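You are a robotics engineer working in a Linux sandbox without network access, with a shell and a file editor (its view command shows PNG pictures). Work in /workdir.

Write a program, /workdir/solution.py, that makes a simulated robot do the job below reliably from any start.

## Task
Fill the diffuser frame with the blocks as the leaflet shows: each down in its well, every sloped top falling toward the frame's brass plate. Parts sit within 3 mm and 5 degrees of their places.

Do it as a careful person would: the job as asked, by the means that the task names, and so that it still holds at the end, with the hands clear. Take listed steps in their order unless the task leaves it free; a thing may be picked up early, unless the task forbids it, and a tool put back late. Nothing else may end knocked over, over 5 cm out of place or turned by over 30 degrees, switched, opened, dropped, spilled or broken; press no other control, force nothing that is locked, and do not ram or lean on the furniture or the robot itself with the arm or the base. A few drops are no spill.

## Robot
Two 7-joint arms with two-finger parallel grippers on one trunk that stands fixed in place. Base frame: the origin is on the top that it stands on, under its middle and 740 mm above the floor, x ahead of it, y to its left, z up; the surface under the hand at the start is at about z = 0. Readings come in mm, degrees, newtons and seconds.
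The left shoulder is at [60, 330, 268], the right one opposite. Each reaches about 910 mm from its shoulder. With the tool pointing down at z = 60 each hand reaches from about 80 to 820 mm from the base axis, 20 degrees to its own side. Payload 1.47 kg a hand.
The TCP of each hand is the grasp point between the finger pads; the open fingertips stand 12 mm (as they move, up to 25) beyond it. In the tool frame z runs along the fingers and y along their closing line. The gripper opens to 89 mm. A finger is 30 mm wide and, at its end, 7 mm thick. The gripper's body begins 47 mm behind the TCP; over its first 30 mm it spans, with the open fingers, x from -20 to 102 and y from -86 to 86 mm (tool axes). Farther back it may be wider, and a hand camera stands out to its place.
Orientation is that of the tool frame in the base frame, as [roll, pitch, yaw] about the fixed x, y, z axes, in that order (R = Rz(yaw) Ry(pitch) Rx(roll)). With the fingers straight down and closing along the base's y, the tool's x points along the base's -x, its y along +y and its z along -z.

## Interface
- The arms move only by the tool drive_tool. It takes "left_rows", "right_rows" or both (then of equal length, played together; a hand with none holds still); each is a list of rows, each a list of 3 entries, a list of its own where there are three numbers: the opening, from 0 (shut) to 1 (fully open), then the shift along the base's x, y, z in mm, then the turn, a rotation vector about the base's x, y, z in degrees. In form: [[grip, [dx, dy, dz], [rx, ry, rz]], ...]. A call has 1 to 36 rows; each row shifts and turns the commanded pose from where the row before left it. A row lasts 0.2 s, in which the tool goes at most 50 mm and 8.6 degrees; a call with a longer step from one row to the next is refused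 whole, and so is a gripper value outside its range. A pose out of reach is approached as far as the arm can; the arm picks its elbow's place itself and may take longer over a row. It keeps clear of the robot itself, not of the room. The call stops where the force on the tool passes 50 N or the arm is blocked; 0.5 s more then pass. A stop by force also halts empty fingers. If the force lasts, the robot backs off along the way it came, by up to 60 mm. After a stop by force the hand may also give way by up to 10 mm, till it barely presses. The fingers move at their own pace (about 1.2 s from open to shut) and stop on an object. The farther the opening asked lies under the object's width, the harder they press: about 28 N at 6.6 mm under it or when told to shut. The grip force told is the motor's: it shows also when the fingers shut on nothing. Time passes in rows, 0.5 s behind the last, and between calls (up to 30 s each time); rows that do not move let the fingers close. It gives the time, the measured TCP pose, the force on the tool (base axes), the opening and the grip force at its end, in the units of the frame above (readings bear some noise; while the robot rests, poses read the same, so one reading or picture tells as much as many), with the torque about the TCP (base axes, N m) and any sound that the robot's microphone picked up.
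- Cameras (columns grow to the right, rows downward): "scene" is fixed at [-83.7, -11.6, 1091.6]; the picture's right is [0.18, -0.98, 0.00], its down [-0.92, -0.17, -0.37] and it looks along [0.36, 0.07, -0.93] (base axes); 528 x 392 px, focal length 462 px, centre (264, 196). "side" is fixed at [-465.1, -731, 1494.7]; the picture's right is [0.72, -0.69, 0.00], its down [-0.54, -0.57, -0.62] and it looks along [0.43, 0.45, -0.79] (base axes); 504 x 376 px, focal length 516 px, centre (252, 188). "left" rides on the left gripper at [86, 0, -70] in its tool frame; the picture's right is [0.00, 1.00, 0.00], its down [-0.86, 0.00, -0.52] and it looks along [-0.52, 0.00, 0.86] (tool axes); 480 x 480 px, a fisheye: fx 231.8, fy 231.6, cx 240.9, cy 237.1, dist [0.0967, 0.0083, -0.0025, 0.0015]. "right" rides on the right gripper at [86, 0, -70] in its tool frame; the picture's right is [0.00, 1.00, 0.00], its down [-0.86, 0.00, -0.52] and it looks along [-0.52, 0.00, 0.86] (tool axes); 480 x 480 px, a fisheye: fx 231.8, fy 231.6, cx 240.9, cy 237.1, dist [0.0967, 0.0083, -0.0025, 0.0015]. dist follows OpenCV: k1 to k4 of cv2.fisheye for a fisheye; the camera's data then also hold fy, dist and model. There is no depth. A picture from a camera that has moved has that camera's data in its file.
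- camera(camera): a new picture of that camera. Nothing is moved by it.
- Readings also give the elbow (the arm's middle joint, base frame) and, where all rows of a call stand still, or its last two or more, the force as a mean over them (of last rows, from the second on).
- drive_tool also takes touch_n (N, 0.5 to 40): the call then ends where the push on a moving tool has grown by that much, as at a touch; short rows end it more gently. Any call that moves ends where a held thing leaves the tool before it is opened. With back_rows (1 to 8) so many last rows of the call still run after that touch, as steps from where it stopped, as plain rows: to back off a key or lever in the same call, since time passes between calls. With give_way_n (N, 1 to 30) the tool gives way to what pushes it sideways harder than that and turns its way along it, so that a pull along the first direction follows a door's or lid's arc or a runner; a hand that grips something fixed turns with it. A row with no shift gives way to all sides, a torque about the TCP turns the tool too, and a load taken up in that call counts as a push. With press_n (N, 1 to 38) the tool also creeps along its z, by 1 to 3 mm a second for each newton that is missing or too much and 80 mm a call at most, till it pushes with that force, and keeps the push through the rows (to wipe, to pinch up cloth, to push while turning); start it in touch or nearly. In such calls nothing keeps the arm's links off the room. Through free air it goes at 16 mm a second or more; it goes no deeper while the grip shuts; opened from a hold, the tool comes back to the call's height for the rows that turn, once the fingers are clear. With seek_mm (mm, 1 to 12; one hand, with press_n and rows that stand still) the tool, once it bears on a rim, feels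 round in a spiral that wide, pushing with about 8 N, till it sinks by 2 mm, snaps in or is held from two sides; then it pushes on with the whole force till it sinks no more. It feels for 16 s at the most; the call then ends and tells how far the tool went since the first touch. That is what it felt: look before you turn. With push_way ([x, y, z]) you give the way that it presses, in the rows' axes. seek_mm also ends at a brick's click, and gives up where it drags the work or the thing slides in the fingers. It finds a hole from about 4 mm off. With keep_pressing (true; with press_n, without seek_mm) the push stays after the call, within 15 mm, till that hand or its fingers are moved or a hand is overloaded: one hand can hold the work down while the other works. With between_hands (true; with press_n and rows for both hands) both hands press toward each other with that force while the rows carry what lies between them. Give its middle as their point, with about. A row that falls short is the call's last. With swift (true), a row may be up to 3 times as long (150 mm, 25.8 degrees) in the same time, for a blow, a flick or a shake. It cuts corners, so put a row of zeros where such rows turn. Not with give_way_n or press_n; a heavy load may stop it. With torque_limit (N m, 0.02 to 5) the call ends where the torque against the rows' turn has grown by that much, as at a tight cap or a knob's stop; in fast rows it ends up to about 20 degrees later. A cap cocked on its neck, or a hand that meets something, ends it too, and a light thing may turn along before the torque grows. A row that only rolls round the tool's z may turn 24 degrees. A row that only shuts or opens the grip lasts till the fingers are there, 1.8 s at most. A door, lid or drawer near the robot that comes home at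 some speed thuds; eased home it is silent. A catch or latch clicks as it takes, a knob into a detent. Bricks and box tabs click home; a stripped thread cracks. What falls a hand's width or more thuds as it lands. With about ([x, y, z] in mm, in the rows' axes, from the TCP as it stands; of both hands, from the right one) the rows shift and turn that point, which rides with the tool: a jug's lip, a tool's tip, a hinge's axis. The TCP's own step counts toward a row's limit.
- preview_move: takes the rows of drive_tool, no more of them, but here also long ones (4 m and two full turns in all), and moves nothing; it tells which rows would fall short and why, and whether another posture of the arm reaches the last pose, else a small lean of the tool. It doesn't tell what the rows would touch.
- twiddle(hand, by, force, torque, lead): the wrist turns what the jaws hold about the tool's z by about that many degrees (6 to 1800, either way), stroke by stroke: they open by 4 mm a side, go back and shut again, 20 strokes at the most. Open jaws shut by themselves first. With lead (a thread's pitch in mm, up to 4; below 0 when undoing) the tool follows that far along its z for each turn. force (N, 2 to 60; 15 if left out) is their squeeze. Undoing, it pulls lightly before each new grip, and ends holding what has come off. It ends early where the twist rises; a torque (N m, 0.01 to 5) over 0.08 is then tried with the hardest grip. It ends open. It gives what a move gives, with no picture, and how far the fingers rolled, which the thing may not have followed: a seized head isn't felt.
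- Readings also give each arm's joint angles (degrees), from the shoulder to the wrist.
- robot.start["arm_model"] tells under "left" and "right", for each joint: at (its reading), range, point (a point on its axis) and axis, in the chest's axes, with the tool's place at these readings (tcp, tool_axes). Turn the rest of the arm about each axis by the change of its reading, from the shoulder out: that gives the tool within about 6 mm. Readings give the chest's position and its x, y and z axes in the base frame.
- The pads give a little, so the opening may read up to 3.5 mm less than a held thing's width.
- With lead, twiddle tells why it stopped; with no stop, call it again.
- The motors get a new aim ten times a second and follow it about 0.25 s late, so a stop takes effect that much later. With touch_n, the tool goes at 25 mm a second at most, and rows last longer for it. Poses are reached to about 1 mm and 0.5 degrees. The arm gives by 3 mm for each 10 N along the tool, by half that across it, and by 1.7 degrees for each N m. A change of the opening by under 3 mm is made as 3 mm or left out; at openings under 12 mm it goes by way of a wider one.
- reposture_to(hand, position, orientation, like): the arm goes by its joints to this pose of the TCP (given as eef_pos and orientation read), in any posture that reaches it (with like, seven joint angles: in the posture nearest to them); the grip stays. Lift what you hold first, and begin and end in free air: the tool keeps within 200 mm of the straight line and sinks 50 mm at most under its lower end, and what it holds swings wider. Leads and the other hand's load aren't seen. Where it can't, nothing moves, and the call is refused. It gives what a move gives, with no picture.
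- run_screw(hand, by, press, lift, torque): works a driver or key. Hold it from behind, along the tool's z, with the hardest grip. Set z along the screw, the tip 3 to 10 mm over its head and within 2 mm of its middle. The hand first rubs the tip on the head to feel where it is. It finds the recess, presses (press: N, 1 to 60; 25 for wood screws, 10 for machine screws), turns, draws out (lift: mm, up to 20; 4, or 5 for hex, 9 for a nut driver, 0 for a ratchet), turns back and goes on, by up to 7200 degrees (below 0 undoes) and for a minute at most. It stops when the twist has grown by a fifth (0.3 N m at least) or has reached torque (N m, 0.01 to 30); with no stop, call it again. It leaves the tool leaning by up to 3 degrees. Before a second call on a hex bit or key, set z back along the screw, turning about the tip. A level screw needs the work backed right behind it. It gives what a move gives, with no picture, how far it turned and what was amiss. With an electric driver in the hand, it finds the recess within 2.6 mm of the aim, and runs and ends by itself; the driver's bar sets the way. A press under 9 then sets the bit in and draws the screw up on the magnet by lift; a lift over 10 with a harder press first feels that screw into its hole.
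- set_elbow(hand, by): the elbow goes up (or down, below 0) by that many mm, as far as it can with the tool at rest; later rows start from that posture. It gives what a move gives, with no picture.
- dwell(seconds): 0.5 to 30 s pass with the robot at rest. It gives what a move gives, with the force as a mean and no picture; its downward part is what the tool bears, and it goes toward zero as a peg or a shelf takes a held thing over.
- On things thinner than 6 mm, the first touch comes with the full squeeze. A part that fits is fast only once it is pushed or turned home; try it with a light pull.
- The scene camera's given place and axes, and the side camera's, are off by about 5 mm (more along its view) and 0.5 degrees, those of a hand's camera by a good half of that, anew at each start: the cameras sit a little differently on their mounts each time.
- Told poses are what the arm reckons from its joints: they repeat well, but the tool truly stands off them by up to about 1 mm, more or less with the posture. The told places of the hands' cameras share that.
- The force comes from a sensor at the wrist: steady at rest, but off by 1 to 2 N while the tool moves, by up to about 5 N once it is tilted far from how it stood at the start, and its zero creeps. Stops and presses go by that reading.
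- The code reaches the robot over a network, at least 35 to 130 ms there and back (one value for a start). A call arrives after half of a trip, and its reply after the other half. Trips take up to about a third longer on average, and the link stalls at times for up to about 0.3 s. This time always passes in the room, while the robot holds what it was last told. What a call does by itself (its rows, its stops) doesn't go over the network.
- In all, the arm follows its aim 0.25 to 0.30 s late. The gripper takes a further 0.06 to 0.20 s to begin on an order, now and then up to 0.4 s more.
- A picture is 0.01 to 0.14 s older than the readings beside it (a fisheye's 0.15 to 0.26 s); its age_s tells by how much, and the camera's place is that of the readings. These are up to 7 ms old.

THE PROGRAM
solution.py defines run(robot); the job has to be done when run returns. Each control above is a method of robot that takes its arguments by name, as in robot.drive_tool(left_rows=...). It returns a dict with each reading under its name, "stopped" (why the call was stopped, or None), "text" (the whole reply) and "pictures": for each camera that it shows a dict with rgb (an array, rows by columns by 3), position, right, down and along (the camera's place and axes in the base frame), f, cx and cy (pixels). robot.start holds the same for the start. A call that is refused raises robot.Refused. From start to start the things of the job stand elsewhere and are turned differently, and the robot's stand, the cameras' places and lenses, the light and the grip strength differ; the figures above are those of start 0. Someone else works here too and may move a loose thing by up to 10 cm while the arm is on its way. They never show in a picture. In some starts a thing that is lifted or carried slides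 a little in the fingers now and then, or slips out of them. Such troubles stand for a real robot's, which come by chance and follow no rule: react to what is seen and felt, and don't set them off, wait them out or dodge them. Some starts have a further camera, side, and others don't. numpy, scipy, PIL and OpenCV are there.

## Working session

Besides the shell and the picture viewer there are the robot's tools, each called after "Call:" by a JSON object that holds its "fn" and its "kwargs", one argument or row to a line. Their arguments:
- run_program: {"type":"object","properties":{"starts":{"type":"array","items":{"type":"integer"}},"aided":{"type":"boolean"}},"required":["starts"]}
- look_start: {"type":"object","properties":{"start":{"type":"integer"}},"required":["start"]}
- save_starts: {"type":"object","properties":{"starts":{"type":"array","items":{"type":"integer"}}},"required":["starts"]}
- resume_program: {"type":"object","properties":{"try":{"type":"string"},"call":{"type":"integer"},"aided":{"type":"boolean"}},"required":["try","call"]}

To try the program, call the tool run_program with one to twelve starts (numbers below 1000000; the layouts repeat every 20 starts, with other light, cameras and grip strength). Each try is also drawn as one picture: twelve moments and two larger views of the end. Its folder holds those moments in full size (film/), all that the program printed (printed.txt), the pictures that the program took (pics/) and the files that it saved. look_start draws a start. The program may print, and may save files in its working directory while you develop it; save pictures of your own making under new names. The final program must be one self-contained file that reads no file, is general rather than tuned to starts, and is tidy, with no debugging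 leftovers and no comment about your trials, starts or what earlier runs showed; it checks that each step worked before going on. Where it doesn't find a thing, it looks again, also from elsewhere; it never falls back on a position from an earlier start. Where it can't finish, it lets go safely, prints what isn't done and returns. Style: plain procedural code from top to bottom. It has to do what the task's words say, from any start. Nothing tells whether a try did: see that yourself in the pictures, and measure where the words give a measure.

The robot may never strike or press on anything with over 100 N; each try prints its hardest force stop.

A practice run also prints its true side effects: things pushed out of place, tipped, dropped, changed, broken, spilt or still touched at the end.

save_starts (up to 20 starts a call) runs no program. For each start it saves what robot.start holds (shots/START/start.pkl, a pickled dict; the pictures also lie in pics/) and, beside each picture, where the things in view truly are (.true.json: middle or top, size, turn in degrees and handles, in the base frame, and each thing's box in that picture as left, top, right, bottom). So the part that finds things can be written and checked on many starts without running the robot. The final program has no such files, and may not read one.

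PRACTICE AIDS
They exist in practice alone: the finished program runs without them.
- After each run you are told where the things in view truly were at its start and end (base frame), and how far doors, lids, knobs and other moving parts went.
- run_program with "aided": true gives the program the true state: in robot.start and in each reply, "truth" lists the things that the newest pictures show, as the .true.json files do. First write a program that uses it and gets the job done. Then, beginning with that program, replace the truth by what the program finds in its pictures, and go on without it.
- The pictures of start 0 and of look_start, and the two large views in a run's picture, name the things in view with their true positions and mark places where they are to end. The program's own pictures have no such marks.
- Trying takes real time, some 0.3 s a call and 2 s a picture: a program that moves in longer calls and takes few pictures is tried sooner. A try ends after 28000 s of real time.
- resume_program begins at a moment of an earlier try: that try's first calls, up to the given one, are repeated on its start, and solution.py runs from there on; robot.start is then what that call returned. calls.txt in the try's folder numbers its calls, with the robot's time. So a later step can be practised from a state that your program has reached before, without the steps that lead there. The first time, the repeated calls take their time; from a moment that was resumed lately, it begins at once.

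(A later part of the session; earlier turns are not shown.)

```bash
cd /workdir && cat src/p0_head.py src/p1_geom.py src/p2_motion.py
```

```text
"""Fills the diffuser frame with its blocks as the leaflet shows.

Lengths are in mm, poses are 4x4 matrices in the base frame, joint angles are in radians.
A block's own frame stands in the middle of its foot, with +y toward the high side of its top.
The diffuser frame's own frame lies in the middle of its underside, with the brass plate at -y.
So a block sits right when it is turned like the frame.
"""
import itertools

import cv2
import numpy as np
from scipy import ndimage
from scipy.sparse.csgraph import shortest_path
from scipy.spatial.transform import Rotation

HANDS = ("left", "right")

# The kit. The colours are in the order of the leaflet's steps.
COLOURS = ("white", "yellow", "red", "blue")
COUNT = {"white": 5, "yellow": 4, "red": 3, "blue": 3}
HEIGHT = {"white": 40.0, "yellow": 65.0, "red": 90.0, "blue": 115.0}   # at the middle of the top
HALF = 20.0                 # half a block's width
SLOPE = 0.287               # of a block's top
ROWS, COLUMNS, PITCH = 3, 5, 45.2
FRAME_SIZE = np.array([254.0, 163.6, 28.0])
RIM_WIDTH, RIM_HEIGHT = 12.0, 24.0      # the dividers between the wells stand higher than the rim
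WELL_FLOOR = 12.0           # above the frame's underside
MAT_SIZE = np.array([310.0, 838.0, 8.0])

# The leaflet leans on a stand. Its own frame lies in the middle of its lower edge, with +y away
# from the reader. Its panel "from above" shows the wells' colours, with the plate at the bottom.
LEAFLET_SIZE, LEAFLET_LEAN = np.array([420.0, 193.0, 265.0]), 60.0
PANEL_MIDDLE, PANEL_PITCH = np.array([126.0, 69.3]), 24.6

# The furniture, as boxes (low corner, high corner) about the middle of the mat.
DESK = ((-421, -481, -40), (369, 535, 0))
WALLS = (((-270, 530, -40), (400, 700, 1500)),
         ((364, -1500, -800), (500, 700, 1500)),
         ((45, -248, 635), (400, 700, 900)))

TRAVEL_Z = 150.0            # hands travel above this height, clear of any block
CARRY_Z = 185.0             # and above this with a block, which may slide down in the fingers
FULL_OPENING = 89.0
NEUTRAL = np.array([93.0, 88.0, 85.0])      # how a camera shows the mat, till that is measured

now = {}                    # the newest readings
arms = {}                   # per hand: the arm's model, its opening, what it holds, its way up
mounts = {}                 # per hand camera: how it truly sits, seen from its told pose
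neutrals = {}               # per camera: how it shows the grey mat
world = {}                  # what has been found: mat, frame, leaflet, plan, blocks, failed grasps


class Trouble(Exception):
    """A step did not work."""


class NoWay(Trouble):
    """An arm can't get to a pose, so that it is no use trying the same again."""


# ---------------------------------------------------------------- poses

def pose(position=(0, 0, 0), turn=(0, 0, 0)):
    """A pose, or a stack of them, from positions and rotation vectors in radians."""
    position, turn = np.broadcast_arrays(np.asarray(position, float), np.asarray(turn, float))
    result = np.tile(np.eye(4), position.shape[:-1] + (1, 1))
    matrices = Rotation.from_rotvec(turn.reshape(-1, 3).copy()).as_matrix()
    result[..., :3, :3] = matrices.reshape(position.shape[:-1] + (3, 3))
    result[..., :3, 3] = position
    return result


def turned(axis, degrees):
    return pose(turn=np.radians(np.multiply.outer(degrees, np.eye(3)["xyz".index(axis)])))


def raised(poses, by):
    return pose(np.multiply.outer(by, [0, 0, 1.0])) @ poses


def carry(poses, points):
    """Points (..., n, 3), given in the poses' own frames, in the outer frame."""
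    return points @ np.swapaxes(poses[..., :3, :3], -1, -2) + poses[..., None, :3, 3]


def turn_between(start, end):
    """The rotation vector, in base axes, that turns one pose like the other."""
    matrices = end[..., :3, :3] @ np.swapaxes(start[..., :3, :3], -1, -2)
    return Rotation.from_matrix(matrices.reshape(-1, 3, 3)).as_rotvec().reshape(matrices.shape[:-1])


def between(start, end, part):
    result = pose(turn=part * turn_between(start, end)) @ start
    result[..., :3, 3] = (1 - part) * start[..., :3, 3] + part * end[..., :3, 3]
    return result


def length(vectors):
    return np.linalg.norm(vectors, axis=-1)


def tilt(poses):
    """How far the poses' z is from upright, in degrees."""
    return np.degrees(np.arccos(np.clip(poses[..., 2, 2], -1, 1)))


def pointing_down(position, yaw, lean=0.0):
    """A tool pose; its camera stands out toward the yaw, and a lean tips the fingers that way."""
    return pose(position) @ turned("z", yaw) @ turned("y", -np.asarray(lean)) @ turned("x", 180)


# ---------------------------------------------------------------- shapes

# A solid is convex, with six faces. Corner k has bits (x, y, z) = (4, 2, 1); face 2a + s lies
# on side s of axis a.
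CORNER_BITS = np.array(list(itertools.product((0, 1), repeat=3)))
FACE_CORNERS = np.array([np.flatnonzero(CORNER_BITS[:, axis] == side)
                         for axis in range(3) for side in (0, 1)])


def box_corners(low, high):
    return np.where(CORNER_BITS, high, low).astype(float)


def block_corners(colour):
    corners = box_corners((-HALF, -HALF, 0), (HALF, HALF, HEIGHT[colour]))
    corners[:, 2] += CORNER_BITS[:, 2] * SLOPE * corners[:, 1]
    return corners


def solid(corners):
    faces = corners[FACE_CORNERS]
    normals = np.cross(faces[:, 1] - faces[:, 0], faces[:, 2] - faces[:, 0])
    normals *= (np.sign(np.sum(normals * (faces[:, 0] - corners.mean(0)), 1)) / length(normals))[:, None]
    return {"corners": corners, "normals": normals, "offsets": np.sum(normals * faces[:, 0], 1)}


def block_solid(block):
    return solid(carry(block["pose"], block_corners(block["colour"])))


def frame_solids():
    outer = FRAME_SIZE[:2] / 2
    return [solid(carry(world["frame"], box_corners((*-half, 0), (*half, height))))
            for half, height in ((outer, RIM_HEIGHT), (outer - RIM_WIDTH, FRAME_SIZE[2]))]


MAT_CORNERS = box_corners(MAT_SIZE * (-0.5, -0.5, -1), MAT_SIZE * (0.5, 0.5, 0))


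def mat_solid():
    return solid(carry(world["mat"], MAT_CORNERS))


def leaflet_solid():
    """Until the leaflet is found, the whole strip behind the mat counts as taken."""
    margin = np.array([8, 8, 5] if "leaflet" in world else [150, 25, 5])
    corners = box_corners(LEAFLET_SIZE * (-0.5, 0, 0) - margin, LEAFLET_SIZE * (0.5, 1, 1) + margin)
    corners[[1, 5], 1] += LEAFLET_SIZE[2] / np.tan(np.radians(LEAFLET_LEAN))
    return solid(carry(world.get("leaflet", behind_mat()), corners))


def behind_mat():
    return world["mat"] @ pose((MAT_SIZE[0] / 2, 0, -MAT_SIZE[2])) @ turned("z", -90)


def furniture_solid(low, high):
    return solid(carry(raised(world["mat"], -MAT_SIZE[2]), box_corners(low, high)))


def distance_to(shape, points):
    """Distance of points from a solid; below zero inside it."""
    beyond = points @ shape["normals"].T - shape["offsets"]
    return length(np.maximum(beyond, 0)) + np.minimum(beyond.max(-1), 0)


def beads(start, end, radius, spacing):
    """Spheres (x, y, z, radius) in a row."""
    count = int(np.ceil(length(np.subtract(end, start)) / spacing)) + 1
    return np.c_[np.linspace(start, end, count), np.full(count, float(radius))]


def block_spheres(colour):
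    spheres = []
    for x, y in itertools.product((-15, 0, 15), repeat=2):
        spheres.append(beads((x, y, 5), (x, y, HEIGHT[colour] + SLOPE * y - 5), 6, 16))
    return np.vstack(spheres)


def sphere_gaps(spheres, others):
    """For each set in a stack of spheres, its least distance from the other spheres."""
    a, b = spheres[..., :3], others[..., :3]
    squares = (np.sum(a * a, -1)[..., :, None] + np.sum(b * b, -1)[..., None, :]
               - 2 * a @ np.swapaxes(b, -1, -2))
    gaps = np.sqrt(np.maximum(squares, 0)) - spheres[..., :, None, 3] - others[..., None, :, 3]
    return gaps.min((-1, -2))


def solid_gaps(spheres, shapes, within=40.0):
    """For each set in a stack of spheres, its least distance from the solids, up to a bound."""
    gaps = np.full(spheres.shape[:-1], within)
    low = spheres[..., :3] - spheres[..., 3:] - within
    high = spheres[..., :3] + spheres[..., 3:] + within
    for shape in shapes:
        near = (low[..., 2] < shape["corners"][:, 2].max()) & (high[..., 2] > shape["corners"][:, 2].min())
        for axis in (0, 1):
            near &= low[..., axis] < shape["corners"][:, axis].max()
            near &= high[..., axis] > shape["corners"][:, axis].min()
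        close = spheres[near]
        gaps[near] = np.minimum(gaps[near], distance_to(shape, close[:, :3]) - close[:, 3])
    return gaps.min(-1)


def carry_spheres(poses, spheres):
    centres = carry(poses, spheres[:, :3])
    return np.concatenate([centres, np.broadcast_to(spheres[:, 3:], centres.shape[:-1] + (1,))], -1)


# ---------------------------------------------------------------- the robot's body

# The right arm's links with all joints at zero, about its foot: (link, from, to, radius).
# The left arm is its mirror image.
LINK_CAPSULES = (
    (0, (0, 0, 25), (0, 0, 155), 47), (0, (-70, 0, 38), (-70, 0, 38), 26),
    (1, (0, 0, 185), (0, 0, 268), 47), (1, (0, -8, 268), (0, 62, 268), 49),
    (2, (0, 70, 268), (0, 70, 385), 47), (2, (0, 40, 385), (0, 0, 385), 47),
    (2, (0, 0, 410), (0, 0, 480), 44),
    (3, (8, 5, 495), (35, 20, 545), 44), (3, (52, -50, 561), (52, 30, 561), 44),
    (4, (52, -68, 561), (-25, -68, 643), 50), (4, (-25, -30, 645), (-25, 0, 645), 44),
    (4, (-25, 0, 670), (-25, 0, 745), 44),
    (5, (-25, -20, 775), (-25, -58, 860), 33), (5, (-25, -50, 903), (-25, 20, 903), 40),
    (6, (-45, 22, 900), (-101, 10, 890), 40), (6, (-101, 0, 915), (-101, 0, 990), 42))
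POST = np.vstack([beads((0, 0, 20), (0, 0, 50), 52, 30), beads((-85, 0, 88), (45, 0, 88), 32, 25),
                  beads((-12, 0, 110), (-180, 0, 800), 26, 30)])
# The robot keeps its hands out of these spheres about each foot.
FOOT_GUARD = np.array([[17, 0, 62, 69], [-22, 0, 63, 70], [4, 0, 123, 66]])
PALM = np.vstack([beads((0, -34, -68), (0, 34, -68), 22, 14), beads((0, -24, -92), (0, 24, -92), 30, 24),
                  beads((0, -12, -125), (0, 12, -125), 38, 24), [[-32, 0, -125, 22]],
                  [[88, 0, -74, 19], [70, 0, -92, 11], [55, 0, -106, 11]]])

SWIVELS = np.radians([0, -25, 25, -55, 55])     # of the upper arm about its own axis


def swing(opening):
    """The angle at which the fingers' links stand out."""
    return np.arcsin((opening / 2 - 9) / 55)


def fingertip(opening):
    """How far the fingertips stand beyond the TCP: they swing forward as they shut."""
    return 55 * np.cos(swing(opening)) - 30


def finger_spheres(opening):
    tip, inner, bend = fingertip(opening), opening / 2, swing(opening) + np.radians(30)
    finger = [beads((x, inner + 3.5, tip - 3), (x, inner + 3.5, tip - 36), 4, 7) for x in (-12, -4, 4, 12)]
    for x in (-6, 6):
        finger.append([[x, inner + 6, tip - 20, 5], [x, inner + 8, tip - 30, 6], [x, inner + 11, tip - 39, 8],
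                       [x, inner + 14, tip - 47, 11], [x, inner + 26, tip - 62, 12]])
        finger.append([[x / 2, 35 + reach * np.sin(bend), reach * np.cos(bend) - 91, radius]
                       for reach, radius in ((24, 11), (46, 8))])
    finger = np.vstack(finger)
    return np.vstack([finger, finger * (1, -1, 1, 1)])


def set_up_arm(robot, hand):
    """Keeps the arm's axes and links as they stand with all joints at zero."""
    model = robot.start["arm_model"][hand]
    chest = np.array(robot.start["chest position"])
    axes = np.array(model["axis"])
    tool = pose(np.array(model["tcp"]) + chest, Rotation.from_matrix(np.transpose(model["tool_axes"])).as_rotvec())
    arms[hand] = arm = {"points": np.array(model["point"]) + chest, "axes": axes / length(axes)[:, None],
                        "tool": tool, "limits": np.radians(model["range"]).T, "load": None,
                        "side": 1.0 if hand == "right" else -1.0, "opening": FULL_OPENING,
                        "rest": posture(hand), "passed": [], "way_up": []}
    _, tool, points, axes = forward(hand, -np.radians([model["at"]]))
    arm.update(tool=tool[0], points=points[0], axes=axes[0], foot=points[0, 0] * (1, 1, 0))
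    links = [[] for _ in range(7)]
    for link, start, end, radius in LINK_CAPSULES:
        links[link].append(beads(start, end, radius, 30))
    around = np.radians(np.arange(0, 360, 20))
    links[0].append(np.c_[53 * np.cos(around), 53 * np.sin(around), 0 * around + 4, 0 * around + 12])
    arm["links"] = [np.vstack(link) * (1, arm["side"], 1, 1) + np.append(arm["foot"], 0) for link in links]
    arm["guard"] = FOOT_GUARD + np.append(arm["foot"], 0)


def forward(hand, q):
    """For a stack of postures: the links' displacements, the tool pose, the joints' points and axes."""
    arm = arms[hand]
    link = np.tile(np.eye(4), (len(q), 1, 1))
    links, points, axes = [link], [], []
    for point, axis, angle in zip(arm["points"], arm["axes"], q.T):
        points.append(link[:, :3, :3] @ point + link[:, :3, 3])
        axes.append(link[:, :3, :3] @ axis)
        cross = np.cross(np.eye(3), axis)
        turn = np.sin(angle)[:, None, None] * cross + (1 - np.cos(angle))[:, None, None] * (cross @ cross)
        step = np.tile(np.eye(4), (len(q), 1, 1))
        step[:, :3, :3] += turn
        step[:, :3, 3] = -turn @ point
        link = link @ step
        links.append(link)
    return links, link @ arm["tool"], np.stack(points, 1), np.stack(axes, 1)


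def solve(hand, goals, q, rounds, fixed=None):
    """Postures near q that put the tool at the goals, and whether they do so within the joints' ranges."""
    for _ in range(rounds):
        _, tool, points, axes = forward(hand, q)
        error = np.concatenate([(goals[:, :3, 3] - tool[:, :3, 3]) / 300, turn_between(tool, goals)], 1)
        jacobian = np.concatenate([np.cross(axes, tool[:, None, :3, 3] - points) / 300, axes], 2)
        if fixed is not None:
            jacobian[:, fixed] = 0
        square = np.swapaxes(jacobian, 1, 2) @ jacobian + 1e-3 * np.eye(6)
        step = (jacobian @ np.linalg.solve(square, error[..., None]))[..., 0]
        q = q + step / np.maximum(1, np.abs(step).max(1, keepdims=True) / 0.5)
    if fixed is not None:
        q = (q + np.pi) % (2 * np.pi) - np.pi
        q[:, 3] %= 2 * np.pi
    low, high = arms[hand]["limits"]
    spare = np.radians([6, 6, 6, 2, 6, 6, 6])
    wrist_bent = q[:, 5] > np.radians(12)
    return q, (length(error) < 0.004) & wrist_bent & np.all((q > low + spare) & (q < high - spare), 1)


def postures(hand, goals):
    """Elbow-up postures for the goals, one for each swivel of the upper arm: (q, which goal)."""
    which = np.repeat(np.arange(len(goals)), len(SWIVELS))
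    goals, swivel = goals[which], np.tile(SWIVELS, len(goals))
    wrist = goals[:, :3, 3] - 220 * goals[:, :3, 2] - arms[hand]["foot"]
    q = np.tile(np.radians([0, -15, 0, 130, 0, 65, 0]), (len(goals), 1))
    q[:, 0] = arms[hand]["side"] * np.arctan2(wrist[:, 1], wrist[:, 0]) - swivel
    q[:, 2] = swivel
    _, tool, _, axes = forward(hand, q)
    q[:, 6] = np.sum(turn_between(tool, goals) * axes[:, 6], 1)
    q, good = solve(hand, goals, q, 16, fixed=2)
    return q[good], which[good]


def follow(hand, q, start, end):
    """The postures (steps, n, 7) along straight tool moves, and whether the arm can make them."""
    steps = 1 + int(max(length(end[:, :3, 3] - start[:, :3, 3]).max() / 20,
                        length(turn_between(start, end)).max() / 0.12))
    path, good = [q], np.ones(len(q), bool)
    for part in np.arange(1, steps + 1) / steps:
        q, reached = solve(hand, between(start, end, part), q, 4)
        good &= reached & (np.abs(q - path[-1]).max(1) < 0.35)
        path.append(q)
    return np.array(path[1:]), good


def hand_spheres(opening, load=None):
    """The gripper, and the block that it holds, in the tool frame."""
    parts = [PALM + (0, 0, 0, 2), finger_spheres(opening)]
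    if load:
        parts.append(carry_spheres(load["grip"], block_spheres(load["colour"])))
    return np.vstack(parts)


def body_spheres(hand, q, opening, load=None):
    """For a stack of postures, the spheres of links 0 to 6 and of the hand."""
    links, tool, _, _ = forward(hand, q)
    parts = [carry_spheres(link, spheres) for link, spheres in zip(links, arms[hand]["links"])]
    return parts + [carry_spheres(tool, hand_spheres(opening, load))]


def other(hand):
    return HANDS[1 - HANDS.index(hand)]


def posture(hand):
    return np.radians(now[hand + "_joint angles"])


def tool_pose(hand):
    turn = Rotation.from_euler("xyz", now[hand + "_orientation"], degrees=True)
    return pose(now[hand + "_eef_pos"], turn.as_rotvec())


def arm_spheres(hand, q):
    return np.concatenate(body_spheres(hand, q[None], arms[hand]["opening"]), 1)[0]


# ---------------------------------------------------------------- keeping clear

def room_solids(floor):
    boxes = WALLS + (((-1500, -1500, -500), (1500, 1500, floor)),)
    return [furniture_solid(*box) for box in boxes] + [leaflet_solid()]


def block_solids(without=None):
    return [block_solid(block) for block in world["blocks"] if block is not without]


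def scene_solids(without=None):
    return frame_solids() + block_solids(without)


def obstacles(without=None):
    """The solids that a hand has to keep clear of at its work."""
    return room_solids(0) + [mat_solid()] + scene_solids(without)


def travel_height(load):
    return CARRY_Z if load else TRAVEL_Z


def travel_bounds(load):
    """The solids that a hand has to keep clear of on its way."""
    return room_solids(travel_height(load) - 10)


def clearance(hand, q, opening, shapes, load=None):
    """For a stack of postures, the room to spare with the other arm at rest; below zero is too little."""
    resting = body_spheres(other(hand), arms[other(hand)]["rest"][None], FULL_OPENING)
    strangers = np.vstack([POST] + [part[0] + (0, 0, 0, 10 if link < 3 else 35)
                                    for link, part in enumerate(resting) if link])
    feet = np.vstack([arm["links"][0] for arm in arms.values()])
    guards = np.vstack([arm["guard"] for arm in arms.values()])
    spare = []
    for first in range(0, len(q), 100):
        parts = body_spheres(hand, q[first:first + 100], opening, load)
        bare_hand = parts[7][:, :len(hand_spheres(opening))]
        shoulder, moving = np.concatenate(parts[1:3], 1), np.concatenate(parts[1:], 1)
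        low, high = moving[..., :3].min((0, 1)) - 200, moving[..., :3].max((0, 1)) + 200
        near = np.all((strangers[:, :3] > low) & (strangers[:, :3] < high), 1)
        near[0] = True
        spare.append(np.min([
            solid_gaps(np.concatenate(parts[2:5], 1), shapes) - 22,
            solid_gaps(np.concatenate(parts[5:7], 1), shapes) - 14,
            solid_gaps(parts[7], shapes) - 1,
            sphere_gaps(moving, strangers[near]) - 16,
            sphere_gaps(np.concatenate(parts[5:], 1), shoulder) - 15,
            sphere_gaps(bare_hand, shoulder) - 26,
            sphere_gaps(parts[7], feet) - 5,
            sphere_gaps(np.concatenate(parts[4:7] + [bare_hand], 1), guards),
            sphere_gaps(parts[7], np.concatenate(parts[3:6], 1)) - 10], 0))
    return np.concatenate(spare) if spare else np.zeros(0)


def joint_line(start, end):
    return np.linspace(start, end, 2 + int(length((end - start) * (1, 1, 1, 1, 0.7, 0.7, 0.4)) / 0.045))


def find_route(hand, goal, seed):
    """Postures to pass on the way to the goal, with straight moves of the joints between them."""
    start, arm = posture(hand), arms[hand]
    shapes = travel_bounds(arm["load"])

    def spare(q):
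        return clearance(hand, q, arm["opening"], shapes, arm["load"])

    needed = min(3.0, spare(np.array([start, goal])).min() - 2)
    if spare(joint_line(start, goal)).min() > needed:
        return [goal]
    random = np.random.default_rng(seed)
    along, inward, pull, scatter = random.uniform(0, 1, (4, 800, 1))
    folded = np.radians([0, -30, 0, 125, 0, 85, 0]) + inward * np.radians([0, -30, 0, 40, 0, -10, 0])
    nodes = start + along * (goal - start)
    nodes += np.sqrt(pull) * (folded - nodes) * (0, 1, 1, 1, 1, 1, 0)
    nodes += (0.04 + 0.4 * scatter ** 2) * random.normal(0, 1, nodes.shape) * (1, 1, 1, 1, 1, 1, 2)
    nodes = np.clip(nodes, arm["limits"][0] + 0.1, arm["limits"][1] - 0.1)
    nodes = np.vstack([start, goal, *arm["passed"][-10:], nodes[spare(nodes) > 12][:120 + 40 * seed]])
    costs = length((nodes[:, None] - nodes) * (1, 1, 1, 1, 0.6, 0.6, 0.4)) ** 1.15 + 0.4
    costs[0, 1] = costs[1, 0] = np.inf
    checked = set()
    for _ in range(200 + 100 * seed):
        total, before = shortest_path(costs, indices=1, return_predecessors=True)
        if not np.isfinite(total[0]):
            break
        route = [0]
        while route[-1] != 1:
            route.append(before[route[-1]])
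        for a, b in zip(route, route[1:]):
            if (a, b) not in checked and spare(joint_line(nodes[a], nodes[b])).min() <= needed:
                costs[a, b] = costs[b, a] = np.inf
                break
            checked.add((a, b))
        else:
            return list(nodes[route[1:]])
    return None


# ---------------------------------------------------------------- moving

def read(reply):
    now.update({name: value for name, value in reply.items() if name != "pictures"})
    return reply


def grip_value(hand):
    return 0.0 if arms[hand]["load"] else arms[hand]["opening"] / FULL_OPENING


def rows_between(hand, start, goal, step):
    shift, turn = goal[:3, 3] - start[:3, 3], np.degrees(turn_between(start, goal))
    count = int(np.ceil(max(length(shift) / step, length(turn) / 6, 1)))
    return [[grip_value(hand), list(shift / count), list(turn / count)]] * count


def drive(robot, hand, goals, step=35.0, **options):
    """Moves the tool straight to a goal, or to several in turn. Returns why it stopped short, or None."""
    legs = itertools.pairwise([tool_pose(hand), *np.reshape(goals, (-1, 4, 4))])
    rows = [row for start, goal in legs for row in rows_between(hand, start, goal, step)]
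    for first in range(0, len(rows), 36):
        stopped = read(robot.drive_tool(**{hand + "_rows": rows[first:first + 36]}, **options))["stopped"]
        if stopped:
            return stopped
    return None


def set_fingers(robot, hand, opening):
    rows = [[opening / FULL_OPENING, [0, 0, 0], [0, 0, 0]]] * 2
    read(robot.drive_tool(**{hand + "_rows": rows}))
    arms[hand]["opening"] = opening or 2 * HALF


def hover(tool, opening, load):
    """The tool pose straight above this one at which the hand and its load are at travelling height."""
    spheres = carry_spheres(tool, hand_spheres(opening, load))
    return raised(tool, travel_height(load) + 4 - (spheres[:, 2] - spheres[:, 3]).min())


def rise(robot, hand):
    """Takes the hand and its load up to travelling height: by the way that it came down, or else straight."""
    arm, tool = arms[hand], tool_pose(hand)
    stops = arm["way_up"] or [hover(tool, arm["opening"], arm["load"])]
    stopped = drive(robot, hand, [stop for stop in stops if stop[2, 3] > tool[2, 3] + 8], step=20)
    if stopped:
        raise Trouble(f"the {hand} hand stopped on its way up: {stopped}")
    arm["way_up"] = []


def short_hops(hand, start, end, halvings):
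    """Splits a move of the joints so many times, and on till in each hop the tool stays near the straight line."""
    places = forward(hand, np.linspace(start, end, 11))[1][:, :3, 3]
    bow = length(places - np.linspace(places[0], places[-1], 11)).max()
    sag = min(places[0, 2], places[-1, 2]) - places[:, 2].min()
    if bow < 110 and sag < 30 and halvings <= 0:
        return [end]
    half = (start + end) / 2
    return short_hops(hand, start, half, halvings - 1) + short_hops(hand, half, end, halvings - 1)


def travel(robot, hand, goal):
    """Takes the arm to a posture through free air. Only one arm is away from its rest at a time."""
    if np.abs(posture(other(hand)) - arms[other(hand)]["rest"]).max() > 0.05:
        park(robot, other(hand))
    rise(robot, hand)
    for attempt in range(4):
        try:
            for node in find_route(hand, goal, attempt) or ():
                for hop in short_hops(hand, posture(hand), node, min(attempt, 2)):
                    arms[hand]["passed"].append(hop)
                    tool = forward(hand, hop[None])[1][0]
                    angles = Rotation.from_matrix(tool[:3, :3]).as_euler("xyz", degrees=True)
                    reply = read(robot.reposture_to(hand=hand, position=list(tool[:3, 3]),
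                                                    orientation=list(angles), like=list(np.degrees(hop))))
                    if reply["stopped"]:
                        raise Trouble(f"the {hand} arm stopped on its way: {reply['stopped']}")
        except robot.Refused:
            continue
        astray = length((arm_spheres(hand, posture(hand)) - arm_spheres(hand, goal))[:, :3])
        if astray.max() < 60 and astray[-1] < 8:
            return
    raise NoWay(f"no way found for the {hand} arm")


def travel_to(robot, hand, goals):
    """Takes the tool to the first of these poses that the arm can get to."""
    arm = arms[hand]
    q, which = postures(hand, np.reshape(goals, (-1, 4, 4)))
    spare = clearance(hand, q, arm["opening"], travel_bounds(arm["load"]), arm["load"])
    cost = 3 * which + np.abs(q[:, 2]) - np.minimum(spare, 20) / 10
    usable = [index for index in np.argsort(cost) if spare[index] > 3]
    if not usable:
        raise NoWay(f"the {hand} arm can't take up that pose")
    travel(robot, hand, q[usable[0]])


def around_foot(hand, azimuth, radius, height, lean=0.0):
    """A pose that looks back at the arm's own foot; the azimuth counts toward the robot's middle."""
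    yaw = arms[hand]["side"] * np.asarray(azimuth, float)
    return pose(arms[hand]["foot"]) @ turned("z", yaw) @ pointing_down((radius, 0, height), 0, lean)


def park(robot, hand):
    """Takes an arm out of the way, to where it then rests."""
    try:
        travel_to(robot, hand, around_foot(hand, [-15, 0, 10], 230, 340))
    finally:
        arms[hand]["rest"] = posture(hand)
```

```bash
cd /workdir && cat src/p5_plan.py
```

```text
# ---------------------------------------------------------------- planning a move

OPENINGS = (60.0, 50.0)                 # to take a block: the usual one, and one for tight places
RELEASE_OPENING = 50.0
DRAG_OPENING = 14.0                     # both fingertips then rest on a block's top
READY_HEIGHT = 21.0                     # of a block's foot over its place, for the last look
RELEASE_HEIGHTS = np.array([-1.0, 1, 3, 5])     # a block may slide the last bit into its well by itself
TRIES_PER_GRASP = 3
EASY = -2.0                             # a move that costs less is good enough


def all_grasps(colour):
    """Tool poses in the block's own frame, and for each the share of the pads that lies on the block."""
    top, tip = HEIGHT[colour], fingertip(2 * HALF)
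    heights = np.unique(np.maximum([top - 9, top - 13, top - 19, top - 30, top / 2, 0], 16))
    leans = (0, 8, -8, 16, -16) + tuple(sign * lean for lean in range(30, 181, 15) for sign in (1, -1))[:-1]
    height, side, lean, depth = grid(heights, (0, 90, 180, 270), leans, (-8.5, -2, 6, 11, 16)).reshape(-1, 4).T
    grasps = pointing_down(np.outer(height, (0, 0, 1)), side, lean) @ pose(np.outer(depth - tip, (0, 0, 1)))
    pads = grid(np.linspace(-13.5, 13.5, 10), (-HALF + 1, HALF - 1), tip - np.arange(1, 38, 2)).reshape(-1, 3)
    shape = solid(block_corners(colour))
    on_block = distance_to(shape, carry(grasps, pads)).reshape(len(grasps), 10, 2, -1) < 0
    share = on_block.mean((1, 3)).min(1)
    good = (share > 0.3) & (solid_gaps(carry_spheres(grasps, PALM), [shape]) > 10)
    return grasps[good], share[good]


def clear_of(block, tool, opening):
    """The tool pose straight above this one at which the fingers stand clear of a block."""
    fingers = carry_spheres(tool, finger_spheres(opening))
    return raised(tool, block_solid(block)["corners"][:, 2].max() + 15 - (fingers[:, 2] - fingers[:, 3]).min())


def hand_room(tools, opening, shapes):
    """The gap that the hand keeps on its way straight down to each pose; none where it points up."""
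    room = np.where(tools[:, 2, 2] < -0.2, 40.0, -1)
    for lift in (0, 10, 20, 35, 50, 70, 90):
        free = room > 0
        if free.any():
            spheres = carry_spheres(raised(tools[free], lift), hand_spheres(opening))
            room[free] = np.minimum(room[free], solid_gaps(spheres, shapes))
    return room


def way_through(hand, stops, load, opening, shapes):
    """How the arm can best take the tool through these poses, up to travelling height: its posture
    there and the room that it has to spare. None if it can't."""
    def least_room(path, near, carried=None):
        return clearance(hand, path.reshape(-1, 7), opening, near, carried).reshape(len(path), -1).min(0)

    q, _ = postures(hand, stops[0][None])
    path = q[None, clearance(hand, q, opening, shapes) > 0]
    for leg in itertools.pairwise(stops):
        if path.size:
            steps, good = follow(hand, path[-1], *(np.tile(end, (path.shape[1], 1, 1)) for end in leg))
            path = np.concatenate([path, steps[:-1:2], steps[-1:]])[:, good]
    if not path.size:
        return None
    own = np.minimum(least_room(path[:1], []), least_room(path[1:], [], load))
    spare = np.min([own, least_room(path, shapes), least_room(path[-1:], travel_bounds(load), load)], 0)
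    swivel = np.abs(path[..., 2]).max(0)
    worth = np.where((spare > 0) & (swivel < 1.4), np.minimum(own, 25) - 6 * swivel, -np.inf)
    best = worth.argmax()
    return {"above": path[-1, best], "room": own[best]} if np.isfinite(worth[best]) else None


def way_down(hand, tool, load, opening, shapes):
    return way_through(hand, [tool, hover(tool, opening, load)], load, opening, shapes)


def bent_ways(block, tool, load, opening, shapes):
    """Ways up from a tool pose beside an arm's foot: a little way straight up, or back along the fingers,
    and from there aslant, away from the foot. On them the open hand misses the block, and the load the rest."""
    outward = min(((tool[:3, 3] - arm["foot"]) * (1, 1, 0) for arm in arms.values()), key=length)
    if length(outward) > 200:
        return
    bends = [clear_of(block, tool, opening), tool @ pose((0, 0, -55))]
    for bend, aside in itertools.product(bends, turned("z", [0, 50, -50])[:, :3, :3] @ outward):
        top = pose(90 * aside / length(aside)) @ hover(bend, opening, load)
        tools = np.array([between(start, end, part) for start, end in ((tool, bend), (bend, top))
                          for part in np.linspace(0.2, 1, 12)])
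        if min(solid_gaps(carry_spheres(tools, hand_spheres(opening)), [block_solid(block)]).min(),
               solid_gaps(carry_spheres(tools, hand_spheres(opening, load)), shapes).min()) > 1:
            yield [bend, top]


def way_in(hand, block, tool, load, opening, shapes):
    """A way to a tool pose at a block, straight down if that can be. Its two stops, one near the block
    and one at travelling height, are given as seen from that tool pose."""
    straight = [clear_of(block, tool, opening), hover(tool, opening, load)]
    for stops in itertools.chain([straight], bent_ways(block, tool, load, opening, shapes)):
        way = way_through(hand, [tool] + stops, load, opening, shapes)
        if way:
            return dict(way, stops=np.linalg.inv(tool) @ np.array(stops))
    return None


def reachable(hand, tools, opening, shapes):
    """A quick test of many tool poses: can the arm take them up at all?"""
    good = np.zeros(len(tools), bool)
    if len(tools):
        q, which = postures(hand, tools)
        good[which[clearance(hand, q, opening, shapes) > -3]] = True
    return good


def uncovered(block, at):
    """Whether a block can go straight up from a pose, or down to it, without meeting another."""
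    spheres = carry_spheres(raised(at, np.arange(10, 130, 10)), block_spheres(block["colour"]))
    return solid_gaps(spheres, block_solids(block)).min() > -4


def failures(hand, tools):
    """How often this hand has failed at about these poses."""
    count = np.zeros(len(tools))
    for which, failed in world["failed"]:
        if which == hand:
            count += (length(tools[:, :3, 3] - failed[:3, 3]) < 30) & (length(turn_between(tools, failed)) < 0.3)
    return count


def plan_move(block, targets):
    """The best way to take a block to one of the targets (pose, well or None, extra cost), or None."""
    if not uncovered(block, block["pose"]):
        return None
    grasps, share = all_grasps(block["colour"])
    picks, shapes = block["pose"] @ grasps, obstacles(without=block)
    rooms = np.array([hand_room(picks, opening, shapes) for opening in OPENINGS])
    narrow = rooms[1] > rooms[0] + 2
    narrow &= rooms[0] < 6
    room = np.where(narrow, rooms[1], rooms[0])
    lever = length((carry(picks, np.array([[0, 0, 10.0]]))[:, 0] - middle(block))[:, :2])
    cost = (narrow + tilt(picks @ turned("x", 180)) / 60 + lever / 100
            - 5 * np.minimum(share, 0.7) - np.minimum(room, 8) / 5)
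    usable = np.flatnonzero(room > 2)
    options = []
    for index, (target, well, extra) in enumerate(targets):
        puts = target @ grasps[usable]
        room = hand_room(puts, RELEASE_OPENING, shapes)
        fits = room > (2 if well else 5)
        total = (cost[usable] + extra + tilt(puts @ turned("x", 180)) / (25 if well else 60)
                 + np.maximum(8 - room, 0) / 4)
        options += [(value, grasp, index) for value, grasp in zip(total[fits], usable[fits])]
    nearest_first = sorted(HANDS, key=lambda hand: length(middle(block) - arms[hand]["foot"]))
    ways, best = {}, None
    for rank, hand in enumerate(nearest_first):
        wanted = np.unique([grasp for _, grasp, _ in options]).astype(int)
        failed = failures(hand, picks)
        wanted = wanted[failed[wanted] < TRIES_PER_GRASP]
        can_pick = set(wanted[reachable(hand, picks[wanted], OPENINGS[1], shapes)])
        left = sorted((value + 1.5 * failed[grasp] ** 2, grasp, index)
                      for value, grasp, index in options if grasp in can_pick)[:400]
        puts = np.reshape([targets[index][0] @ grasps[grasp] for _, grasp, index in left], (-1, 4, 4))
        left = list(itertools.compress(left, reachable(hand, puts, RELEASE_OPENING, shapes)))
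        tries = 0
        for value, grasp, index in left:
            value += 0.7 * rank
            if tries > 60 or (best and value > best["cost"] - 0.05):
                break
            load = {"colour": block["colour"], "grip": np.linalg.inv(grasps[grasp])}
            opening, (target, well, _) = OPENINGS[int(narrow[grasp])], targets[index]
            if (hand, grasp) not in ways:
                ways[hand, grasp] = way_in(hand, block, picks[grasp], load, opening, shapes)
            way = ways[hand, grasp]
            tries += bool(way)
            put = way and way_down(hand, target @ grasps[grasp], load, RELEASE_OPENING, shapes)
            if put:
                value += max(0, 18 - min(way["room"], put["room"])) / 9
                if not best or value < best["cost"]:
                    best = dict(way, cost=value, block=block, hand=hand, load=load, opening=opening,
                                target=target, well=well)
    return best


def tool_over(hand, place, height):
    return raised(place, height) @ np.linalg.inv(arms[hand]["load"]["grip"])


def release_height(hand, place):
    """How low over its place the held block can go, so that the opening fingers drag no neighbour; or None."""
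    room = hand_room(tool_over(hand, place, RELEASE_HEIGHTS), RELEASE_OPENING, obstacles())
    return next(iter(RELEASE_HEIGHTS[room > 3]), None)


def plan_put(hand, targets):
    """The first target that the held block can be taken to, as it sits in the fingers: (posture, pose, well)."""
    load, shapes = arms[hand]["load"], obstacles()
    for target, well, _ in targets:
        target = well_pose(well) if well else target
        height = release_height(hand, target)
        way = height and way_down(hand, tool_over(hand, target, max(height, 3)), load, RELEASE_OPENING, shapes)
        if way:
            return way["above"], target, well
    raise Trouble(f"the {load['colour']} block can't be taken to its place in this grip")


def free_spots(block, lying, away_from=()):
    """Flat places for a block with room around them, best those on the mat where the hands work at ease."""
    places = desk_places()[::3, ::3].reshape(-1, 3)
    inside = inside_by(world["mat"], MAT_SIZE, places)
    places[:, 2] = MAT_SIZE[2] * (inside > 0)
    reach = max(30.0, lying * (HEIGHT[block["colour"]] / 2 + 8))
    shapes = scene_solids(block) + room_solids(-400)
    room = np.min([distance_to(shape, places + (0, 0, 20)) for shape in shapes], 0) - reach
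    from_feet = np.min([length(places - arms[hand]["foot"]) for hand in HANDS], 0)
    worth = (np.minimum(room, 90) + 25 * (inside > 0) - np.abs(from_feet - 330) / 6
             - np.abs(places[:, 1] - world["mat"][1, 3]) / 15 - length(places - middle(block)) / 25)
    low, high = np.array(DESK)[:, :2] + world["mat"][:2, 3]
    good = np.all((places[:, :2] > low + reach + 80) & (places[:, :2] < high - reach - 60), 1)
    good &= (np.abs(inside) > reach + 8) & (room > 12) & (from_feet > 130 + reach) & (length(places) > 100 + reach)
    for point in away_from:
        good &= length((places - point)[:, :2]) > 150
    for _, failed in world["failed"]:
        worth -= 40 * (length((places - failed[:3, 3])[:, :2]) < 60)
    spots = []
    while len(spots) < 4 and good.any():
        spots.append(places[np.where(good, worth, -np.inf).argmax()])
        good &= length(places - spots[-1]) > 100
    return spots


def open_wells(colour):
    taken = [block["well"] for block in world["blocks"]]
    return [well for well, wanted in world["plan"].items() if wanted == colour and well not in taken]


def well_targets(block):
    return [(well_pose(well), well, length(well_pose(well)[:3, 3] - middle(block)) / 400)
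            for well in open_wells(block["colour"]) if uncovered(block, well_pose(well))]


def standing_targets(spot):
    return [(pose(spot) @ turned("z", yaw), None, 0.3 if yaw % 90 else 0) for yaw in range(0, 360, 45)]


def lying_targets(colour, spot, yaw):
    at = pose(spot + (0, 0, HALF)) @ turned("z", yaw) @ turned("y", -90)
    return [(centred(colour, at @ turned("z", roll)), None, 0) for roll in (0, 90, 180, 270)]


def aside_targets(block, away_from=()):
    """Poses in free places, standing or lying."""
    targets = [target for spot in free_spots(block, False, away_from)[:2] for target in standing_targets(spot)]
    for spot, yaw in itertools.product(free_spots(block, True, away_from)[:2], (0, 90, 180, 270)):
        targets += [(at, None, 1.5) for at, _, _ in lying_targets(block["colour"], spot, yaw)]
    return targets


def cheapest(moves):
    """The first of the moves that is easy, or else the best of them; None if there is none."""
    found = []
    for move in filter(None, moves):
        if move["cost"] < EASY:
            return move
        found.append(move)
    return min(found, key=lambda move: move["cost"], default=None)


def followed_by(next_step, move):
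    """The move, rated by the harder of itself and the next step; None if either can't be made."""
    if not move:
        return None
    block, here = move["block"], move["block"]["pose"]
    block["pose"] = move["target"]
    sequel = next_step(block)
    block["pose"] = here
    return sequel and dict(move, cost=max(move["cost"], sequel["cost"]))


def into_well(block):
    ready = block["colour"] == next_colour() and tilt(block["pose"]) < 45
    return plan_move(block, well_targets(block)) if ready else None


def stand_up(block):
    """A move that stands a block where it can be taken into its well."""
    moves = (plan_move(block, standing_targets(spot)) for spot in free_spots(block, False))
    due = block["colour"] == next_colour()
    return cheapest(followed_by(into_well, move) if due else move for move in moves)


def lay_handy(block):
    """A move that lays a block where it can be stood up."""
    ways = itertools.product(free_spots(block, True), (0, 90, -90, 180))
    moves = (plan_move(block, lying_targets(block["colour"], spot, yaw)) for spot, yaw in ways)
    return cheapest(followed_by(stand_up, move) for move in moves)


def set_aside(block, away_from=()):
    return plan_move(block, aside_targets(block, away_from))


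def off_frame(block):
    return cheapest(step(block) for step in (stand_up, set_aside))


def make_room(block):
    """A move that takes away a neighbour, seated or not, that keeps the hand from a block."""
    blocks = world["blocks"]
    near = sorted(blocks, key=lambda known: length((middle(known) - middle(block))[:2]))[1:8]
    for group in itertools.chain(*(itertools.combinations(near, count) for count in (1, 2, len(near)))):
        world["blocks"] = [known for known in blocks if not any(known is member for member in group)]
        helps = set_aside(block)
        world["blocks"] = blocks
        for neighbour in group if helps else ():
            move = off_frame(neighbour)
            if move:
                return move
    return None


def free_shifts(block):
    """Shifts along the desk that a block can make without meeting anything, or nearing the desk's edge."""
    feet = np.vstack([POST] + [arms[hand]["links"][0] for hand in HANDS])
    shapes = room_solids(-400) + scene_solids(block) + [mat_solid()]
    spheres = carry_spheres(raised(block["pose"], 2), block_spheres(block["colour"]))
    low, high = np.array(DESK)[:, :2] + world["mat"][:2, 3]
    for distance, heading in itertools.product((45, 25, 80, 130), np.radians(np.arange(0, 360, 22.5))):
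        shift = distance * np.array([np.cos(heading), np.sin(heading), 0])
        swept = carry_spheres(pose(np.linspace(0, shift, 9)), spheres)
        gaps = np.minimum(solid_gaps(swept, shapes), sphere_gaps(swept, feet))
        end = (middle(block) + shift)[:2]
        if gaps.min() > min(gaps[0], 1) - 0.5 and np.all((end > low + 60) & (end < high - 60)):
            yield shift


def touches(block, offset):
    """Some (hand, tool pose) that put the fingertips' lowest edge on a block's top, so far from its middle."""
    shapes = obstacles(without=block)
    line = middle(block) + offset + np.outer(np.arange(80), (0, 0, 1))
    top = line[np.argmax(distance_to(block_solid(block), line) > 0)]
    lean, yaw = grid((0, 15, 30, 45, 60), np.arange(0, 360, 15)).reshape(-1, 2).T
    tools = pointing_down(top, yaw, lean) @ pose(np.outer(lean > 0, (15, 0, 0)) - (0, 0, fingertip(DRAG_OPENING)))
    tools = tools[hand_room(tools, DRAG_OPENING, shapes) > 4]
    found = [(hand, tool) for hand in HANDS for tool in tools[reachable(hand, tools, DRAG_OPENING, shapes)]]
    return sorted(found, key=lambda pair: failures(pair[0], pair[1][None])[0])[:24]


def plan_drag(block):
    """A way to draw a block, with the fingertips on its top, to where it can be taken; or None.
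    If they can, they press behind its middle, so that it slides rather than rolls over."""
    def helps(shift):
        return followed_by(set_aside, {"block": block, "target": pose(shift) @ block["pose"], "cost": 0})

    shapes = obstacles(without=block)
    for behind, shift in itertools.product((9, 2, -11), itertools.islice(filter(helps, free_shifts(block)), 14)):
        for hand, start in touches(block, -behind * shift / length(shift)):
            end = pose(shift) @ start
            along = way_through(hand, [start, end, hover(end, DRAG_OPENING, None)], None, DRAG_OPENING, shapes)
            way = along and way_in(hand, block, start, None, DRAG_OPENING, shapes)
            if way:
                return dict(way, block=block, hand=hand, opening=DRAG_OPENING, tool=start, shift=shift)
    return None


def next_colour():
    return next((colour for colour in COLOURS if open_wells(colour)), None)


def astray(block):
    """Whether a loose block lies on the frame, or was found to be hemmed in beside it."""
    return block.get("hemmed") or inside_by(world["frame"], FRAME_SIZE, middle(block)[None])[0] > -HALF


def next_move():
    """First clears the frame of stray blocks. Then takes a block of the colour that is due into its well,
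    by way of another place if need be; failing that, clears away a block that is in the way."""
    loose = loose_blocks()
    strays = list(filter(astray, loose))
    for step, block in itertools.product((into_well, off_frame, make_room), strays):
        move = step(block)
        if move:
            return move
    due = sorted((block for block in loose if block["colour"] == next_colour()),
                 key=lambda block: (tilt(block["pose"]) > 8, length(middle(block) - world["frame"][:3, 3])))
    for step, block in itertools.product((into_well, stand_up, lay_handy), due):
        move = step(block)
        if move:
            return move
    if not due:
        return None
    needed = np.array([middle(block) for block in due] + [target[:3, 3] for target, _, _ in well_targets(due[0])])
    gaps = [length((needed - middle(block))[:, :2]).min() for block in loose]
    for index in np.argsort(gaps):
        move = 0 < gaps[index] < 145 and set_aside(loose[index], needed)
        if move:
            return move
    for block in due:
        block["hemmed"] = True
    return next(filter(None, map(make_room, due)), None)
```

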